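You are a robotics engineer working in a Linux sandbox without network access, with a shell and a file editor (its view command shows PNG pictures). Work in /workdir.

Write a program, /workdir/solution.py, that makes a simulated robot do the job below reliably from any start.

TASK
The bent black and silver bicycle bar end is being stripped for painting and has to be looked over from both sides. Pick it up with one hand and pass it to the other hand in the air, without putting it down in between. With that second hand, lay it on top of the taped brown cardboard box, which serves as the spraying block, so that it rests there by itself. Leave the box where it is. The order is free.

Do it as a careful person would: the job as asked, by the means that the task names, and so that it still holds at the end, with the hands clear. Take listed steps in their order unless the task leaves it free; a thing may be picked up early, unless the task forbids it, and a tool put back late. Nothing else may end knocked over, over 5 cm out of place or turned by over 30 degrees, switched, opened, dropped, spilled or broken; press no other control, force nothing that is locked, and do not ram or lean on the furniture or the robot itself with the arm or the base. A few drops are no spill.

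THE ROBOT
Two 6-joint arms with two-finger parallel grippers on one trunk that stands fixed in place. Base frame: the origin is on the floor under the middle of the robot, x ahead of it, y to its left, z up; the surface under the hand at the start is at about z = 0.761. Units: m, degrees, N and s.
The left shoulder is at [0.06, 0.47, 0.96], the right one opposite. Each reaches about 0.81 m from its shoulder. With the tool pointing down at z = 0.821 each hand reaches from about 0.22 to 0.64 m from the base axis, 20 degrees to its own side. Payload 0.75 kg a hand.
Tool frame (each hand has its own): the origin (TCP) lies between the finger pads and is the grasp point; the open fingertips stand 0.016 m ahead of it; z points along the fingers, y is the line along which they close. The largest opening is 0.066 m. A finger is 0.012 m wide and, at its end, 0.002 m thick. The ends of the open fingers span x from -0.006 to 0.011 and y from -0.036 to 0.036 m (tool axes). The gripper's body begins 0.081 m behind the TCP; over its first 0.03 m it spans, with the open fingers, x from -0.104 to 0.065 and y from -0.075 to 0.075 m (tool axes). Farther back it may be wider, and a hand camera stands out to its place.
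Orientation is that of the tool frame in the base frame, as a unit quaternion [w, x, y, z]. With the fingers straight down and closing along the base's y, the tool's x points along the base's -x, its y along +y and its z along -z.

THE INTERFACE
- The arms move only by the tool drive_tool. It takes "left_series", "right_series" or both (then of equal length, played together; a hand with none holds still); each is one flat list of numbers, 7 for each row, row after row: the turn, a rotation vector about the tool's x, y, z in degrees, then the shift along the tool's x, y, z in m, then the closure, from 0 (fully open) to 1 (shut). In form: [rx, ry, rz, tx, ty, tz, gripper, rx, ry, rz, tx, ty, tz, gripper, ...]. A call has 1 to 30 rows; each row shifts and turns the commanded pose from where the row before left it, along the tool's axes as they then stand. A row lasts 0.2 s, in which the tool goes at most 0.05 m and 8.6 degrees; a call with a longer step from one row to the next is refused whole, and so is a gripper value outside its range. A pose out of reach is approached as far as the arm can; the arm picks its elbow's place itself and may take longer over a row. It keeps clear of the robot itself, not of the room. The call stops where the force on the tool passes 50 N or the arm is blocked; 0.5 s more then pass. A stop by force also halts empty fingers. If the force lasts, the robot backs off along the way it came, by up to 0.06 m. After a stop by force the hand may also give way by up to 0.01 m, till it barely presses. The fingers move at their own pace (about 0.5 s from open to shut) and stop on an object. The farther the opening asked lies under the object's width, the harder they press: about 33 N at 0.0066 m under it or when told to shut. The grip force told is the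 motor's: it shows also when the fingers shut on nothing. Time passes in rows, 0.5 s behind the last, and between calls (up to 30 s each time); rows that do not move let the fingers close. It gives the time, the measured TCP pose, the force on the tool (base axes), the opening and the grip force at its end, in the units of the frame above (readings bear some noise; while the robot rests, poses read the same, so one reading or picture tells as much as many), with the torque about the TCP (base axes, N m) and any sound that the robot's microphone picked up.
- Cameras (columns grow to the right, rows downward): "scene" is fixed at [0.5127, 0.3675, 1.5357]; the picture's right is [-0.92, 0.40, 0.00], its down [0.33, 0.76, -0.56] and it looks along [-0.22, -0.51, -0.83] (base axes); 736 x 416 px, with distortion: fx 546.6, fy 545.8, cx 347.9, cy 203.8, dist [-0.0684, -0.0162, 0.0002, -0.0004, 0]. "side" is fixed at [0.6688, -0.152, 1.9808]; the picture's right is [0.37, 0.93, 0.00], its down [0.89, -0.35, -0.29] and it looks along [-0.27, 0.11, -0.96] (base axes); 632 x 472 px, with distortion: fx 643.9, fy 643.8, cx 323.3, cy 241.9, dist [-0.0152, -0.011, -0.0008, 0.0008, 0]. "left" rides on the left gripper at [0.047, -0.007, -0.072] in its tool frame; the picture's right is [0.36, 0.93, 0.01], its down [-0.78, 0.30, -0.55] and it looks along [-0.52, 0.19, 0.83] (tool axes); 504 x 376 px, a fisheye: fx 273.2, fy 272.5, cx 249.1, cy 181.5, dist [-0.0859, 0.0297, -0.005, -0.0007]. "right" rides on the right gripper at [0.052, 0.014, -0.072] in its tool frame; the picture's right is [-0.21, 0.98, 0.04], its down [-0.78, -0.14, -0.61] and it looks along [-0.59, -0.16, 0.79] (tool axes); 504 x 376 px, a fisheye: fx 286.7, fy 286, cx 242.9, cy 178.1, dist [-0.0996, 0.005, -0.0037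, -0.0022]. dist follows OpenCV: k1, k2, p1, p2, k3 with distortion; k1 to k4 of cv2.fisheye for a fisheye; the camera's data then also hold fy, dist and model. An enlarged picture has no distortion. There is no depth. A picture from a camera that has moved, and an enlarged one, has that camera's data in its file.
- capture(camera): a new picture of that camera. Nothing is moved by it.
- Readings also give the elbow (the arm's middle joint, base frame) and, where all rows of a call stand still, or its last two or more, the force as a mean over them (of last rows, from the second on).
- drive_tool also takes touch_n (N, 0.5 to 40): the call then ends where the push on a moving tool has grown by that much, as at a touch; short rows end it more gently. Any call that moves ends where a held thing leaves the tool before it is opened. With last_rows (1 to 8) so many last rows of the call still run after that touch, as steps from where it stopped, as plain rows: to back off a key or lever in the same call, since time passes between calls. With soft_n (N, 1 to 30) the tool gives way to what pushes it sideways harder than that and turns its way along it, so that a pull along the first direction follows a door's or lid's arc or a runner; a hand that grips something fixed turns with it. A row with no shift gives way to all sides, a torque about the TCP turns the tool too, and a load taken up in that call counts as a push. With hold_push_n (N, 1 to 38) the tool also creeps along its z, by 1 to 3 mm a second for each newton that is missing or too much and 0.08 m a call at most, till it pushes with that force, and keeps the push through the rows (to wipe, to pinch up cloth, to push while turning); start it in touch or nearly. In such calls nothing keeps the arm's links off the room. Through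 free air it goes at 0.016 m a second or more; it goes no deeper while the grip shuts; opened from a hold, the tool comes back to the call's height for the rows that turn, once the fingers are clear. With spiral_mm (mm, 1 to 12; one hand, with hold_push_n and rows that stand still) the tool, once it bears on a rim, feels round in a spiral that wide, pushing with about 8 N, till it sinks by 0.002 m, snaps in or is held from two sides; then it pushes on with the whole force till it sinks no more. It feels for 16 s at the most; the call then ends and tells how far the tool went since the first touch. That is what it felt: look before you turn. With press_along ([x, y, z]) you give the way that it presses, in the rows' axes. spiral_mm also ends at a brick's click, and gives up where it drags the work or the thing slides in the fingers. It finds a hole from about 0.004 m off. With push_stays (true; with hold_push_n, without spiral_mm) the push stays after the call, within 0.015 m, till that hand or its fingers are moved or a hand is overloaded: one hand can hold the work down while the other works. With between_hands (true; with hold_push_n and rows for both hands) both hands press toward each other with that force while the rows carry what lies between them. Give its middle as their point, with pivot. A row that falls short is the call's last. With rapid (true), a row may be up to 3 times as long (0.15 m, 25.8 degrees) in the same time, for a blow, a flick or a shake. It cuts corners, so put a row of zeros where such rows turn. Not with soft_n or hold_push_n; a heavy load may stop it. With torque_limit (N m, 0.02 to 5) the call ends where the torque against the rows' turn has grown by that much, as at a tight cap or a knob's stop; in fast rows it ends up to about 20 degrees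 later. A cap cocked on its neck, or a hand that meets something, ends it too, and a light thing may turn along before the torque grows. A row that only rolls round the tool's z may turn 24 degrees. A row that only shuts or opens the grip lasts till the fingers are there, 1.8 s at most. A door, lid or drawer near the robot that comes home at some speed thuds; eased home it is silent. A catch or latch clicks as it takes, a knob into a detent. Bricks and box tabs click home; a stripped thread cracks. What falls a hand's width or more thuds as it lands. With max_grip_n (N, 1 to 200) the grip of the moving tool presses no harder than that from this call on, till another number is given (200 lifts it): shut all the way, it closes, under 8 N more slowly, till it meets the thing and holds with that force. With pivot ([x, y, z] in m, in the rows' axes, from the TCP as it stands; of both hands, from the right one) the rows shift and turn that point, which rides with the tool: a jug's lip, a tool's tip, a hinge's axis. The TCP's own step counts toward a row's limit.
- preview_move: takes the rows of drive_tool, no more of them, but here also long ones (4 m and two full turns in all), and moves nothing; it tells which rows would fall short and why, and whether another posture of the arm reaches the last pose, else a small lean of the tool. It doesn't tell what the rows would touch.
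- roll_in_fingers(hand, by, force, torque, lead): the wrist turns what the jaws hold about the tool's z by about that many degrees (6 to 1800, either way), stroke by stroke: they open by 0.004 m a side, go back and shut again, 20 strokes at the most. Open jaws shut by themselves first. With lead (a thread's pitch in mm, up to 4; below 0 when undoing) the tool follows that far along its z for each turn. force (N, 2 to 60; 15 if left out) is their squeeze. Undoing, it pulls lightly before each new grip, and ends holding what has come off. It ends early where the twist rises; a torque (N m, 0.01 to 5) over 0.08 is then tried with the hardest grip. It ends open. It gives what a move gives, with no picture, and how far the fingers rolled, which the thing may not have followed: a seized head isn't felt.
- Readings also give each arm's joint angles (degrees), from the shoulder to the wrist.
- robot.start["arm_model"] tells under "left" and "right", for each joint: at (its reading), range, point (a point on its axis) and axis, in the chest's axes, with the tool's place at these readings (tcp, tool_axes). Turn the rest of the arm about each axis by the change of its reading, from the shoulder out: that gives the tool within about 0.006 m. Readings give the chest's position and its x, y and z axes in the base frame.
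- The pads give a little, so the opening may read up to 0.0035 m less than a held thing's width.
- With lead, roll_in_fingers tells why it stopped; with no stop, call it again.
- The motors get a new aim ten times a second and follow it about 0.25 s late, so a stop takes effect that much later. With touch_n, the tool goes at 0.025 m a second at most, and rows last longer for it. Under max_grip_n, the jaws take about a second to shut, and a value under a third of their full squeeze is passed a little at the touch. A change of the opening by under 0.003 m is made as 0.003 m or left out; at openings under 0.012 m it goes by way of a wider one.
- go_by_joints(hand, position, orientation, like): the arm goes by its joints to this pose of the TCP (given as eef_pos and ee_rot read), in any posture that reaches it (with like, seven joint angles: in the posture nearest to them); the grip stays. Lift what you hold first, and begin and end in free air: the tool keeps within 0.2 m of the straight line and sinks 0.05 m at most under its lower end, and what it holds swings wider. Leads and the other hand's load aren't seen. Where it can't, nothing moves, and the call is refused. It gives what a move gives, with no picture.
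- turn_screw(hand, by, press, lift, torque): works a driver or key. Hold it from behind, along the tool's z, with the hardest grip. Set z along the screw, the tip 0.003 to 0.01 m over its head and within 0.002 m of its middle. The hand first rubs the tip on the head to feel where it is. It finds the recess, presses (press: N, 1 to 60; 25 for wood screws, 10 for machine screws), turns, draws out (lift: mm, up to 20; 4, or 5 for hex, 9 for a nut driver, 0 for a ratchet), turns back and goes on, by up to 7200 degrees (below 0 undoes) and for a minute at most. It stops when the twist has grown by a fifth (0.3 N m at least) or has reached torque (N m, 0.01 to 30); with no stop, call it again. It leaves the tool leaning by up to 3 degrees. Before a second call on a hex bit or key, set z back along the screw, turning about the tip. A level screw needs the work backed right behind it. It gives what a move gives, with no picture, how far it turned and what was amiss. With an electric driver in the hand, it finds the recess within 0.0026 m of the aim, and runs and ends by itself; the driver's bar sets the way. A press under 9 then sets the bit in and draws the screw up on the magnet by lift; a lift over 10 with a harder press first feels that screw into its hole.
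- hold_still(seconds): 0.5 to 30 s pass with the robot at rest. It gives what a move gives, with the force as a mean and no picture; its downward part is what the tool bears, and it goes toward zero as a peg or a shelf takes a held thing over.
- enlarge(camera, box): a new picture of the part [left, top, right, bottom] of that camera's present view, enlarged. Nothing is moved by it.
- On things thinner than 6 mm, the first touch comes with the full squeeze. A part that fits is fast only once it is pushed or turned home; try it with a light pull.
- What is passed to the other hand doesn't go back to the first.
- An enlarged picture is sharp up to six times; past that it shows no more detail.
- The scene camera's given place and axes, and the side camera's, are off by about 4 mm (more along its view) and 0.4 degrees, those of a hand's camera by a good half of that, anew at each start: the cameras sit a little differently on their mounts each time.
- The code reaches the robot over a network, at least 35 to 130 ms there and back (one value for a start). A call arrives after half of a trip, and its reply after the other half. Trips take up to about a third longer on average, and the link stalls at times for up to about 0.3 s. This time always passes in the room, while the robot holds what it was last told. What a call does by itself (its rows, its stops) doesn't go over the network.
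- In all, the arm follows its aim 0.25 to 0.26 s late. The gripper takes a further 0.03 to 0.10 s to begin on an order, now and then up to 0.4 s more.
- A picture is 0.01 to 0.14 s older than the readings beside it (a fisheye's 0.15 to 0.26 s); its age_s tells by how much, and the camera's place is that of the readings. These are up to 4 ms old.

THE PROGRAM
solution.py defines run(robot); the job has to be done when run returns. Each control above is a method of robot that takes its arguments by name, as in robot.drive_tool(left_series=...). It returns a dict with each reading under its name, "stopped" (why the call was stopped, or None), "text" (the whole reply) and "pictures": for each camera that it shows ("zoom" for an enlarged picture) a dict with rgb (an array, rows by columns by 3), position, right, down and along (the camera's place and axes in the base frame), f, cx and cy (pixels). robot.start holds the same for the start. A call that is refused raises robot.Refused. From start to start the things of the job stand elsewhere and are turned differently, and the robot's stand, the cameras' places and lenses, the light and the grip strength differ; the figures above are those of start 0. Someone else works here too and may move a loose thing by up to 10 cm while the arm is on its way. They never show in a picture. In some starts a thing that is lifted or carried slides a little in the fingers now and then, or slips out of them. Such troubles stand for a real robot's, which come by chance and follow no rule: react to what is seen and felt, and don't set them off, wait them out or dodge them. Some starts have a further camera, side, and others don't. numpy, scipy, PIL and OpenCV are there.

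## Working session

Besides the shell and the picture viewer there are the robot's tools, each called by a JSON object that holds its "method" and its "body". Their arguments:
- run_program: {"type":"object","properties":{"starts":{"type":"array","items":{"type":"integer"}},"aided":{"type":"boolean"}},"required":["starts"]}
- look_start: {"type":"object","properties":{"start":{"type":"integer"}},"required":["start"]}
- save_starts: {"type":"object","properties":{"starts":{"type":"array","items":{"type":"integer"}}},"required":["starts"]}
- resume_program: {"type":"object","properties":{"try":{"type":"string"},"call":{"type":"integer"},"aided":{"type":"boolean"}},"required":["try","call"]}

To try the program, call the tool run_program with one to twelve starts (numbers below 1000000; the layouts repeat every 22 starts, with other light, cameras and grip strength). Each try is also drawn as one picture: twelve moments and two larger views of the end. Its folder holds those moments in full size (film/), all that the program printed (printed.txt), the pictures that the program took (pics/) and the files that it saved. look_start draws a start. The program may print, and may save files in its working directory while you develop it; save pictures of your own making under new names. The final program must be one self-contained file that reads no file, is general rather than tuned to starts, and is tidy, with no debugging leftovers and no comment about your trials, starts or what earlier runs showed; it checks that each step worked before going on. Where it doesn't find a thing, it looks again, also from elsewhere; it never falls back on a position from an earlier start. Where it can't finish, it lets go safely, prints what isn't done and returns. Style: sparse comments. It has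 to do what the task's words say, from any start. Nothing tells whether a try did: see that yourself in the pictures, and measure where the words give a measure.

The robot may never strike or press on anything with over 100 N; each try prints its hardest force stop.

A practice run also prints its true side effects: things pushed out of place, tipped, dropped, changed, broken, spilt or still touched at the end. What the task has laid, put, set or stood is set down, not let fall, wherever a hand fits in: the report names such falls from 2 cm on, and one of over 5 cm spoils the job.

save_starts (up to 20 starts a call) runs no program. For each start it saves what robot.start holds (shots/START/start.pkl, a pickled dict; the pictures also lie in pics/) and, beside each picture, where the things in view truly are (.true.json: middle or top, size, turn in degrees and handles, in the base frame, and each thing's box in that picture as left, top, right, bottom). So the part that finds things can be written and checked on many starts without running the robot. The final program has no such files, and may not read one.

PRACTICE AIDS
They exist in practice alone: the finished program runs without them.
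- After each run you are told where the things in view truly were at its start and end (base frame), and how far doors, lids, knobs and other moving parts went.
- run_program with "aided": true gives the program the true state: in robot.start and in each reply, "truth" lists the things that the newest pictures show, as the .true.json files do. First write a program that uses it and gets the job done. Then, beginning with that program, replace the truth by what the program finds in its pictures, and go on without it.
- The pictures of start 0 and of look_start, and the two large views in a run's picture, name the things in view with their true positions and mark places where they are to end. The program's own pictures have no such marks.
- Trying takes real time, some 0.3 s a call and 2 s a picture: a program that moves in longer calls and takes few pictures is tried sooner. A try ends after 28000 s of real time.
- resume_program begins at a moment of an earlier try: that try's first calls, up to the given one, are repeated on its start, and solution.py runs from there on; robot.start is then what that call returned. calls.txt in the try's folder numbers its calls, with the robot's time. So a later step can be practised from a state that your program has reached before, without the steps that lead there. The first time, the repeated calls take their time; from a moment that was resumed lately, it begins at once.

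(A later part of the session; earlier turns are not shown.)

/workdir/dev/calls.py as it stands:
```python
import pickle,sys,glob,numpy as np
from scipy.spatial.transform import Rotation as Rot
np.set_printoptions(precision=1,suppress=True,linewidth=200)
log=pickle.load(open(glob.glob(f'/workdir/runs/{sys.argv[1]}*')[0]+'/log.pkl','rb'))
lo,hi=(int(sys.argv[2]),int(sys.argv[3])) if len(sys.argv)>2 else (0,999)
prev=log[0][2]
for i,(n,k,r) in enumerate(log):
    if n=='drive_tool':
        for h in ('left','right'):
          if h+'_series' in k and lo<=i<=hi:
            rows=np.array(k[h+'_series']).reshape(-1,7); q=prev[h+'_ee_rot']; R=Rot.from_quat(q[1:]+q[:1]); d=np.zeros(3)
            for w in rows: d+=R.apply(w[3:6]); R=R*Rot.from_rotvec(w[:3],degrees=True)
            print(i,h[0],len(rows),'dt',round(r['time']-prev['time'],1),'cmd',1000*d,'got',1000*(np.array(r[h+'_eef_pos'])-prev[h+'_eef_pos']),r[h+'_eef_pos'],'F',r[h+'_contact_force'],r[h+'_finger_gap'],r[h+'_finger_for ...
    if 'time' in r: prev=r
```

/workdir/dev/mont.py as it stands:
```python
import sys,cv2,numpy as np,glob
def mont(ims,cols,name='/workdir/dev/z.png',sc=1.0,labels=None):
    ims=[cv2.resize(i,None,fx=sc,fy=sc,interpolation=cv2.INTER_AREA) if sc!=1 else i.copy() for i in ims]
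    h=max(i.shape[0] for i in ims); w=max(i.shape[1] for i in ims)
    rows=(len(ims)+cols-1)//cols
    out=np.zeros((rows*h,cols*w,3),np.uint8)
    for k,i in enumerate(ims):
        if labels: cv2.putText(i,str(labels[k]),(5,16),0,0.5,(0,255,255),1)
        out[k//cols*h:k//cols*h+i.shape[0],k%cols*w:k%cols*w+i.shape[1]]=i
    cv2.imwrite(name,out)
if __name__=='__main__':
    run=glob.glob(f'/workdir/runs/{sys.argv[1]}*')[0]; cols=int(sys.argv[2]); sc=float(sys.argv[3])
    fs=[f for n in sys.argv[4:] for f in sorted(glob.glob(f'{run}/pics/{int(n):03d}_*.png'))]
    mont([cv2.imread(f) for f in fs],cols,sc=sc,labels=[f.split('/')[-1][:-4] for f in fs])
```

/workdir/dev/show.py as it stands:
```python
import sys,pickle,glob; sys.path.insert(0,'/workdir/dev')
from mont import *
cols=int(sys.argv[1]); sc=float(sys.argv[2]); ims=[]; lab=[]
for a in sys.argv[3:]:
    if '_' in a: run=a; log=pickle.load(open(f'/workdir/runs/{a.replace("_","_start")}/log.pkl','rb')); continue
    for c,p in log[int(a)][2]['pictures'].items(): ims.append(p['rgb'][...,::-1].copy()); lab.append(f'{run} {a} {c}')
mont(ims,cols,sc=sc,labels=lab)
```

```bash
cd /workdir; grep -v settle runs/010_start1/out.txt | cut -c1-190 | sed -n '14,50p'; echo; grep -E "search|Trying|==" runs/010_start2/out.txt | cut -c1-190 | head -30
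```

```text
37  fit Bar right ok 0.92 lk 1.0 sh 0.52 err -2 1 -0 | 1.8 -0.0 1.1   [0.438 0.036 0.879] yaw -126 tilt 5 T [0.439, 0.042, 0.877] -126.0 4
38 took ('leg', 30, -12) right [ 0.404 -0.024  0.881] F [0.1, -1.6, 4.8] gap 0.0211 t 61.1
41 == lay front 0.625 bench 0.765 t 68
43  fit Bar right ok 0.90 lk 1.0 sh 0.45 err -3 1 -1 | 0.7 -0.3 -0.9   [0.435 0.036 0.878] yaw -124 tilt 6 T [0.437, 0.04, 0.875] -126.0 4
45  fit Box scene ok 0.77 lk 1.0 sh 1.00 err 0 0 1 | 0.2 -0.0 -0.0   [ 0.535 -0.148  0.838] yaw -29 tilt 1 T [0.536, -0.153, 0.799] -29.0 0
45  fit Box side FAIL 0.54 lk 1.0 sh 1.00 err    [ 0.535 -0.148  0.838] yaw -29 tilt 1 T [0.536, -0.153, 0.799] -29.0 0
49  fit Bar right ok 0.83 lk 1.0 sh 0.45 err -0 0 0 | -0.1 0.6 0.0   [ 0.521 -0.154  0.92 ] yaw 112 tilt 1 T [0.521, -0.157, 0.915] 111.0 3
49  fit Box right ok 0.57 lk 0.9 sh 0.53 err -2 1 1 | 0.1 -0.1 1.0   [ 0.541 -0.156  0.839] yaw -30 tilt 1 T [0.536, -0.153, 0.799] -29.0 0
52  fit Bar right ok 0.78 lk 1.0 sh 0.45 err -0 0 -0 | -0.2 -0.8 0.0   [ 0.527 -0.161  0.887] yaw 111 tilt 3 T [0.526, -0.164, 0.883] 110.0 4
52  fit Box right ok 0.69 lk 0.8 sh 0.44 err -1 0 1 | 0.3 0.2 1.1   [ 0.542 -0.156  0.839] yaw -30 tilt 1 T [0.536, -0.153, 0.799] -29.0 0
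64 touch True off [2. 1. 1.] right [ 0.499 -0.104  0.854] F [5.8, 5.2, 2.1] gap 0.0211 t 97.2
76 search Box 0.761 () ('[ 0.537 -0.152  0.836] yaw -29 tilt 1', {'scene': 0.71, 'side': 0.57, 'right': 0.62}) T [0.536, -0.153, 0.799] -29.0 0
76 search Bar 0.836 (2.0,) None T [0.532, -0.165, 0.85] 110.0 4
76 search Bar 0.766 (0.7,) ('[ 0.277 -0.247  0.788] yaw -128 tilt 177', {'side': 0.36, 'right': 0.32}) T [0.532, -0.165, 0.85] 110.0 4
76 search Bar 0.801 (15.0,) ('[0.249 0.289 0.841] yaw -90 tilt 21', {'left': 0.54}) T [0.532, -0.165, 0.85] 110.0 4
76 == pick front 0.625 bench 0.766 t 110
79  fit Bar right ok 0.40 lk 1.0 sh 0.45 err -1 1 1 | -2.0 3.6 1.2   [ 0.236 -0.216  0.787] yaw -124 tilt 177 T [0.532, -0.165, 0.85] 110.0 4
Trying again: the bar end isn't where it was
88 search Box 0.761 () ('[ 0.55  -0.144  0.834] yaw -29 tilt 0', {'scene': 0.71, 'side': 0.53, 'right': 0.57}) T [0.536, -0.153, 0.799] -29.0 0
88 search Bar 0.765 (0.7,) ('[0.619 0.44  0.778] yaw 13 tilt 176', {'scene': 0.45, 'right': 0.29}) T [0.532, -0.165, 0.85] 110.0 4
88 search Bar 0.834 (2.0,) ('[0.579 0.399 0.843] yaw 12 tilt 4', {'scene': 0.4, 'right': 0.32}) T [0.532, -0.165, 0.85] 110.0 4
88 search Bar 0.800 (15.0,) ('[0.189 0.294 0.848] yaw -89 tilt 160', {'left': 0.55}) T [0.532, -0.165, 0.85] 110.0 4
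88 == pick front 0.625 bench 0.765 t 153
Trying again: the place is out of reach
97 search Box 0.761 () ('[ 0.553 -0.139  0.83 ] yaw -29 tilt 0', {'scene': 0.71, 'side': 0.52, 'right': 0.56}) T [0.536, -0.153, 0.799] -29.0 0
97 search Bar 0.761 (0.7,) ('[0.615 0.454 0.771] yaw 12 tilt 176', {'scene': 0.47, 'right': 0.35}) T [0.532, -0.165, 0.85] 110.0 4
97 search Bar 0.830 (2.0,) None T [0.532, -0.165, 0.85] 110.0 4
97 search Bar 0.796 (15.0,) None T [0.532, -0.165, 0.85] 110.0 4
97 == pick front 0.625 bench 0.761 t 192
Trying again: the place is out of reach
106 search Box 0.761 () ('[ 0.552 -0.14   0.83 ] yaw -29 tilt 0', {'scene': 0.7, 'side': 0.5, 'right': 0.54}) T [0.536, -0.153, 0.799] -29.0 0
106 search Bar 0.762 (0.7,) ('[0.616 0.451 0.773] yaw 12 tilt 176', {'scene': 0.46, 'right': 0.2}) T [0.532, -0.165, 0.85] 110.0 4
106 search Bar 0.830 (2.0,) None T [0.532, -0.165, 0.85] 110.0 4
106 search Bar 0.796 (15.0,) None T [0.532, -0.165, 0.85] 110.0 4
106 == pick front 0.625 bench 0.762 t 228
Trying again: the place is out of reach
115 search Box 0.761 () ('[ 0.555 -0.136  0.828] yaw -30 tilt 0', {'scene': 0.71, 'side': 0.49, 'right': 0.51}) T [0.536, -0.153, 0.799] -29.0 0

0 search Box 0.761 () ('[ 0.311 -0.058  0.828] yaw -85 tilt 0', {'scene': 0.79, 'side': 0.87, 'left': 0.83, 'right': 0.8}) T [0.317, -0.055, 0.795] 95.0 0
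0 search Bar 0.763 (0.7,) ('[0.463 0.147 0.769] yaw -48 tilt 4', {'scene': 0.69, 'left': 0.61, 'right': 0.6}) T [0.464, 0.149, 0.775] -48.0 4
0 == pick front 0.515 bench 0.763 t 0
Trying again: the left hand stopped: stopped in row 9 (left hand): the held thing left the tool; the commanded pose is now the measured one
30 search Box 0.761 () ('[ 0.308 -0.061  0.833] yaw -86 tilt 1', {'scene': 0.79, 'side': 0.86, 'right': 0.68}) T [0.317, -0.055, 0.795] 95.0 0
30 search Bar 0.767 (0.7,) ('[0.462 0.163 0.773] yaw -63 tilt 4', {'scene': 0.74, 'side': 0.54, 'right': 0.21}) T [0.465, 0.162, 0.775] -64.0 4
30 == pick front 0.515 bench 0.767 t 48
52 == hand_over front 0.515 bench 0.767 t 82
70 == lay front 0.515 bench 0.767 t 111
103 search Box 0.761 () ('[ 0.317 -0.053  0.828] yaw -85 tilt 1', {'scene': 0.72, 'side': 0.76, 'right': 0.49}) T [0.317, -0.055, 0.795] 95.0 0
103 search Bar 0.828 (2.0,) None T [0.325, -0.06, 0.843] -137.0 4
103 search Bar 0.761 (0.7,) ('[ 0.318 -0.096  0.777] yaw -138 tilt 4', {'side': 0.54, 'right': 0.27}) T [0.325, -0.06, 0.843] -137.0 4
103 search Bar 0.794 (15.0,) ('[0.243 0.302 0.834] yaw -89 tilt 21', {'left': 0.54}) T [0.325, -0.06, 0.843] -137.0 4
103 == pick front 0.515 bench 0.761 t 142
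Trying again: the bar end isn't where it was
115 search Box 0.761 () ('[ 0.317 -0.051  0.828] yaw -85 tilt 1', {'scene': 0.72, 'side': 0.77}) T [0.317, -0.055, 0.795] 95.0 0
115 search Bar 0.761 (0.7,) ('[ 0.313 -0.093  0.771] yaw -138 tilt 4', {'side': 0.53}) T [0.325, -0.06, 0.843] -137.0 4
115 search Bar 0.828 (2.0,) None T [0.325, -0.06, 0.843] -137.0 4
115 search Bar 0.794 (15.0,) ('[0.238 0.311 0.828] yaw -91 tilt 20', {'left': 0.55}) T [0.325, -0.06, 0.843] -137.0 4
115 == pick front 0.515 bench 0.761 t 185
Trying again: the place is out of reach
124 search Box 0.761 () ('[ 0.317 -0.051  0.828] yaw -86 tilt 1', {'scene': 0.72, 'side': 0.76}) T [0.317, -0.055, 0.795] 95.0 0
124 search Bar 0.761 (0.7,) ('[ 0.802 -0.082  0.769] yaw -31 tilt 3', {'scene': 0.54, 'side': 0.26}) T [0.325, -0.06, 0.843] -137.0 4
124 search Bar 0.828 (2.0,) ('[ 0.546 -0.484  0.846] yaw 116 tilt 5', {'scene': 0.5}) T [0.325, -0.06, 0.843] -137.0 4
124 search Bar 0.794 (15.0,) None T [0.325, -0.06, 0.843] -137.0 4
124 == pick front 0.515 bench 0.761 t 223
Trying again: the place is out of reach
132 search Box 0.761 () ('[ 0.316 -0.053  0.826] yaw -85 tilt 1', {'scene': 0.73, 'side': 0.77}) T [0.317, -0.055, 0.795] 95.0 0
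132 search Bar 0.760 (0.7,) ('[ 0.752 -0.052  0.771] yaw 151 tilt 176', {'scene': 0.53, 'side': 0.26}) T [0.325, -0.06, 0.843] -137.0 4
132 search Bar 0.826 (2.0,) ('[ 0.668 -0.153  0.848] yaw 143 tilt 178', {'scene': 0.5}) T [0.325, -0.06, 0.843] -137.0 4
```

```bash
cd /workdir; grep -E "search Bar|Trying|==" runs/010_start8/out.txt | cut -c1-190 | head -14; echo; head -14 runs/010_start11/out.txt | cut -c1-170; python3 dev/calls.py 010_start11 1 22
```

```text
0 search Bar 0.756 (0.7,) ('[0.5   0.095 0.772] yaw -30 tilt 4', {'scene': 0.65, 'side': 0.56, 'left': 0.68, 'right': 0.33}) T [0.495, 0.095, 0.772] -29.0 4
0 == pick front 0.575 bench 0.756 t 0
22 == hand_over front 0.575 bench 0.756 t 42
41 == lay front 0.575 bench 0.756 t 78
76 search Bar 0.828 (2.0,) ('[0.178 0.283 0.856] yaw 93 tilt 6', {'side': 0.53, 'left': 0.39}) T [0.387, -0.125, 0.845] -153.0 4
76 search Bar 0.757 (0.7,) ('[ 0.359 -0.171  0.768] yaw -155 tilt 4', {'side': 0.55}) T [0.387, -0.125, 0.845] -153.0 4
76 search Bar 0.793 (15.0,) ('[0.184 0.241 0.87 ] yaw -86 tilt 153', {'left': 0.53, 'side': 0.48}) T [0.387, -0.125, 0.845] -153.0 4
76 == pick front 0.575 bench 0.757 t 116
Trying again: the bar end isn't where it was
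91 search Bar 0.762 (0.7,) ('[ 0.361 -0.169  0.773] yaw -155 tilt 4', {'side': 0.54}) T [0.387, -0.125, 0.845] -153.0 4
91 search Bar 0.833 (2.0,) None T [0.387, -0.125, 0.845] -153.0 4
91 search Bar 0.797 (15.0,) ('[0.166 0.403 0.852] yaw 92 tilt 22', {'side': 0.53}) T [0.387, -0.125, 0.845] -153.0 4
91 == pick front 0.575 bench 0.762 t 177
Trying again: the bar end isn't where it was

0 search Box 0.761 () ('[ 0.511 -0.281  0.84 ] yaw -3 tilt 0', {'scene': 0.88, 'side': 0.7, 'right': 0.7}) T [0.513, -0.284, 0.802] -2.0 0
0 search Bar 0.769 (0.7,) ('[ 0.414 -0.075  0.78 ] yaw 153 tilt 4', {'scene': 0.67, 'side': 0.72, 'left': 0.71, 'right': 0.64}) T [0.413, -0.075, 0.78] 153.0 4
0 == pick front 0.565 bench 0.769 t 0
4  fit Bar left ok 0.67 lk 1.0 sh 0.93 err -0 0 -4 | 0.5 -0.0 -0.0   [ 0.41  -0.067  0.778] yaw 151 tilt 4 T [0.413, -0.075, 0.78] 153.0 4
6   settle left [-0. -1. -0.] [-0. -0. -0.]
8  fit Bar left ok 0.72 lk 1.0 sh 0.56 err -1 -1 -3 | 0.6 -1.4 0.2   [ 0.408 -0.069  0.778] yaw 151 tilt 4 T [0.413, -0.075, 0.78] 153.0 4
9   settle left [-0.  2. -2.] [ 1.  1. -0.]
19 touch True off [-0. -1.  3.] left [ 0.344 -0.045  0.774] F [0.2, -0.4, 4.5] gap 0.0557 t 35.6
21  fit Bar left ok 0.73 lk 1.0 sh 0.48 err -0 -1 -2 | 2.4 -2.3 -0.1   [ 0.409 -0.069  0.778] yaw 151 tilt 4 T [0.413, -0.075, 0.78] 153.0 4
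Trying again: the left hand didn't get hold of the bar end
32 search Box 0.761 () ('[ 0.517 -0.284  0.836] yaw -2 tilt 0', {'scene': 0.88, 'side': 0.86}) T [0.513, -0.284, 0.802] -2.0 0
32 search Bar 0.766 (0.7,) ('[ 0.414 -0.08   0.777] yaw 153 tilt 4', {'scene': 0.66, 'side': 0.75, 'left': 0.53, 'right': 0.46}) T [0.413, -0.075, 0.78] 153.0 4
32 == pick front 0.565 bench 0.766 t 55
36  fit Bar left ok 0.67 lk 1.0 sh 0.89 err -0 -1 -3 | 2.0 -1.9 -0.1   [ 0.405 -0.069  0.775] yaw 151 tilt 4 T [0.413, -0.075, 0.78] 153.0 4
1 r 5 dt 13.4 cmd [-25.7 -90.6 -64.2] got [-23.6 -88.6 -64.4] [0.3021, -0.3894, 1.0108] F [12.1, 5.3, 4.0] 0.0661 0.0  
2 l 22 dt 5.1 cmd [ 15.2 -16.6 -60. ] got [ 14.9 -16.6 -57.2] [0.3685, -0.0245, 0.9] F [3.3, -6.2, 4.2] 0.056 0.0  
5 l 12 dt 3.6 cmd [-22.  -16.4 -79.2] got [-19.  -16.4 -71.1] [0.3495, -0.0409, 0.8289] F [3.8, -4.3, 5.0] 0.056 0.1  
6 l 2 dt 1.2 cmd [-3.2  0.  -8. ] got [-3.5 -1.2 -8.4] [0.346, -0.0421, 0.8205] F [1.2, -0.4, 4.5] 0.056 0.0  
9 l 4 dt 2.2 cmd [ -1.5  -2.7 -23.3] got [ -2.1   0.  -25.4] [0.3438, -0.0419, 0.7934] F [-8.2, 16.8, 3.0] 0.056 0.1  
10 l 1 dt 0.8 cmd [-0. -0. -3.] got [ 0.3 -1.5 -0.5] [0.3441, -0.0434, 0.7929] F [-3.8, 8.6, 4.3] 0.056 0.0  
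11 l 1 dt 0.8 cmd [ 0. -0. -3.] got [-0.3 -0.8 -3.3] [0.3438, -0.0442, 0.7896] F [0.2, 1.8, 4.5] 0.056 0.1  
12 l 1 dt 0.8 cmd [ 0. -0. -3.] got [-0.5 -0.2 -2.6] [0.3433, -0.0444, 0.787] F [-2.7, 7.0, 5.3] 0.056 0.1  
13 l 1 dt 0.8 cmd [ 0. -0. -3.] got [ 0.3  0.  -3.9] [0.3436, -0.0444, 0.7831] F [-2.1, 3.6, 4.9] 0.056 0.2  
14 l 1 dt 0.8 cmd [ 0. -0. -3.] got [-0.3 -0.1 -3.5] [0.3433, -0.0445, 0.7796] F [-2.4, 5.2, 4.2] 0.056 0.0  
15 l 1 dt 0.8 cmd [ 0. -0. -3.] got [ 0.5 -0.3 -3. ] [0.3438, -0.0448, 0.7766] F [-2.4, 5.1, 4.0] 0.056 0.1  
16 l 1 dt 0.8 cmd [ 0. -0. -3.] got [-0.1  0.  -1.9] [0.3437, -0.0448, 0.7747] F [-2.6, 4.0, 4.8] 0.056 0.0  
17 l 1 dt 0.8 cmd [ 0. -0. -3.] got [ 0.1 -0.1 -0.1] [0.3438, -0.0449, 0.7746] F [-4.8, 12.2, 7.3] 0.0557 0.1  
18 l 1 dt 0.8 cmd [ 0. -0. -3.] got [ 0.1 -0.2  0. ] [0.3439, -0.0451, 0.7746] F [-8.1, 15.1, 9.0] 0.0554 0.0  
19 l 1 dt 0.8 cmd [-0.1  0.1  9. ] got [-0.1  0.1 -0.1] [0.3438, -0.045, 0.7745] F [0.2, -0.4, 4.5] 0.0557 0.1  
22 l 3 dt 6.7 cmd [0. 0. 0.] got [-0.6  0.1  0.7] [0.3432, -0.0449, 0.7752] F [-2.6, 4.4, 4.8] 0.0423 32.7  
```

```bash
cd /workdir; python3 dev/calls.py 010_start11 | grep -B1 -A1 "cmd \[0. 0. 0.\]" | cut -c1-150 | head -42; python3 dev/show.py 3 1 010_11 21 010_1 75 76 010_2 102 103 010_8 76
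```

```text
19 l 1 dt 0.8 cmd [-0.1  0.1  9. ] got [-0.1  0.1 -0.1] [0.3438, -0.045, 0.7745] F [0.2, -0.4, 4.5] 0.0557 0.1  
22 l 3 dt 6.7 cmd [0. 0. 0.] got [-0.6  0.1  0.7] [0.3432, -0.0449, 0.7752] F [-2.6, 4.4, 4.8] 0.0423 32.7  
23 r 2 dt 1.0 cmd [ 0.2  0.  20. ] got [-2.6 -1.5 14.9] [0.299, -0.3916, 1.0247] F [1.6, 0.7, -8.5] 0.0661 0.1  
24 l 3 dt 1.4 cmd [0. 0. 0.] got [-0.3  0.3  0.1] [0.3429, -0.0446, 0.7753] F [-3.8, 6.1, 3.2] 0.0525 0.1  
25 l 12 dt 3.0 cmd [ -4.9   7.9 139.9] got [ -6.5  10.9 115.7] [0.3364, -0.0337, 0.891] F [-0.6, -0.4, -7.8] 0.0525 0.0  
--
51 l 1 dt 0.8 cmd [-0.1  0.1  9. ] got [-0.2  0.2  0.1] [0.3446, -0.0491, 0.7748] F [-4.1, 6.7, 4.3] 0.0563 0.0  
54 l 3 dt 6.7 cmd [0. 0. 0.] got [-0.8  0.1  0.5] [0.3438, -0.0489, 0.7753] F [-6.2, 10.8, 5.5] 0.0467 32.8  
55 r 2 dt 1.0 cmd [ 0.2 -0.  20. ] got [-2.  -1.4 13.8] [0.2988, -0.3969, 1.0254] F [1.1, 1.5, -9.7] 0.0661 0.1  
56 l 3 dt 1.4 cmd [0. 0. 0.] got [ 0.8 -0.8 -0.4] [0.3446, -0.0497, 0.7749] F [10.1, -21.1, 4.9] 0.0525 0.0  
57 l 12 dt 3.0 cmd [ -8.2  14.2 139.7] got [ -9.3  18.3 114.9] [0.3353, -0.0314, 0.8898] F [-1.1, 1.0, -7.6] 0.0525 0.0  
--
82 l 1 dt 0.8 cmd [-0.   0.1  9. ] got [-0.4  0.5  0. ] [0.3454, -0.0488, 0.7746] F [9.4, -18.7, 5.2] 0.056 0.1  
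85 l 3 dt 6.7 cmd [0. 0. 0.] got [-1.2  0.3  0.6] [0.3442, -0.0485, 0.7752] F [5.0, -10.6, 7.5] 0.047 32.5  
86 r 2 dt 1.0 cmd [ 0.4  0.  20. ] got [ 0.8 -0.1 18.9] [0.2998, -0.3971, 1.0448] F [1.9, 0.0, -8.4] 0.0661 0.1  
87 l 3 dt 1.4 cmd [0. 0. 0.] got [-0.2  0.2  0.1] [0.344, -0.0483, 0.7753] F [-3.2, 6.0, 2.9] 0.0528 0.1  
88 l 12 dt 3.0 cmd [ -8.5  14.  139.8] got [ -9.8  16.6 115.2] [0.3342, -0.0317, 0.8905] F [-0.5, -0.2, -7.7] 0.0528 0.1  
--
113 l 1 dt 0.8 cmd [-0.1  0.1  9. ] got [-0.1  0.1  0. ] [0.3455, -0.0502, 0.7768] F [6.4, -11.1, 5.7] 0.0554 0.1  
116 l 3 dt 6.8 cmd [0. 0. 0.] got [-1.7  1.5  0.4] [0.3438, -0.0487, 0.7772] F [-11.4, 17.6, 7.0] 0.0432 32.5  
117 r 2 dt 1.0 cmd [ 0.4  0.  20. ] got [ 0.2  0.  19.2] [0.3, -0.3968, 1.0646] F [0.7, 0.7, -8.2] 0.0661 0.0  
118 l 3 dt 1.4 cmd [0. 0. 0.] got [ 0.7 -0.8 -0.2] [0.3444, -0.0495, 0.777] F [-8.1, 14.8, 4.8] 0.0525 0.0  
119 l 12 dt 3.0 cmd [-12.6  23.  139.7] got [-15.   26.9 114.3] [0.3294, -0.0226, 0.8913] F [-0.9, 0.3, -8.0] 0.0531 0.0  
--
143 l 1 dt 0.8 cmd [-0.1  0.2  9. ] got [-0.2  0.1  0. ] [0.3458, -0.0503, 0.7757] F [1.6, -3.8, 3.9] 0.056 0.1  
146 l 3 dt 6.7 cmd [0. 0. 0.] got [-1.8  1.4  0.9] [0.344, -0.0489, 0.7766] F [-7.4, 13.2, 4.4] 0.0447 32.7  
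147 r 2 dt 1.0 cmd [ 0.4  0.  20. ] got [ 0.2  0.  20.2] [0.3001, -0.3971, 1.0856] F [-0.8, -0.2, -8.7] 0.0661 0.1  
148 l 3 dt 1.4 cmd [0. 0. 0.] got [ 0.4 -0.6  1.3] [0.3444, -0.0495, 0.7779] F [-10.3, 20.1, 3.6] 0.0528 0.0  
149 l 12 dt 3.0 cmd [-11.3  20.  139.8] got [-12.8  23.1 115. ] [0.3316, -0.0264, 0.8929] F [0.3, -0.2, -8.4] 0.0528 0.1  
--
174 l 1 dt 0.8 cmd [-0.   0.1  9. ] got [-0.1  0.   0. ] [0.3452, -0.0506, 0.7765] F [-0.8, 0.7, 4.7] 0.0548 0.0  
177 l 3 dt 6.6 cmd [0. 0. 0.] got [-1.   0.7  0.2] [0.3442, -0.0499, 0.7767] F [3.1, -6.7, 9.0] 0.0464 33.0  
178 r 2 dt 1.0 cmd [-0.1 -0.1 20. ] got [-1.8 -0.8 13.4] [0.2987, -0.3977, 1.0269] F [-2.7, -1.4, -8.1] 0.0661 0.1  
179 l 3 dt 1.4 cmd [0. 0. 0.] got [ 0.8 -0.7 -0.1] [0.345, -0.0506, 0.7766] F [5.2, -11.8, 2.9] 0.0531 0.1  
180 l 12 dt 3.0 cmd [-12.9  23.9 139.7] got [-15.   26.7 116.4] [0.33, -0.0239, 0.893] F [-1.0, 0.2, -8.2] 0.0531 0.1  
--
205 l 1 dt 0.7 cmd [-0.1  0.1  9. ] got [-0.2  0.2  0. ] [0.3453, -0.0495, 0.7754] F [-5.3, 12.5, 5.4] 0.056 0.2  
208 l 3 dt 6.7 cmd [0. 0. 0.] got [-2.1  1.6  1. ] [0.3432, -0.0479, 0.7764] F [-14.8, 27.8, 7.0] 0.0418 33.5  
209 r 2 dt 1.0 cmd [ 0.3  0.  20. ] got [ 0.3 -0.1 17.7] [0.2991, -0.3977, 1.0451] F [-0.2, 0.7, -8.6] 0.0661 0.1  
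210 l 3 dt 1.4 cmd [0. 0. 0.] got [ 0.6 -1.7 -0.2] [0.3438, -0.0495, 0.7762] F [0.0, 1.4, 4.5] 0.0528 0.1  
211 l 12 dt 3.0 cmd [-10.1  17.7 139.8] got [-11.8  21.1 114.9] [0.332, -0.0284, 0.8911] F [-0.1, -0.4, -7.2] 0.0528 0.1  
--
```

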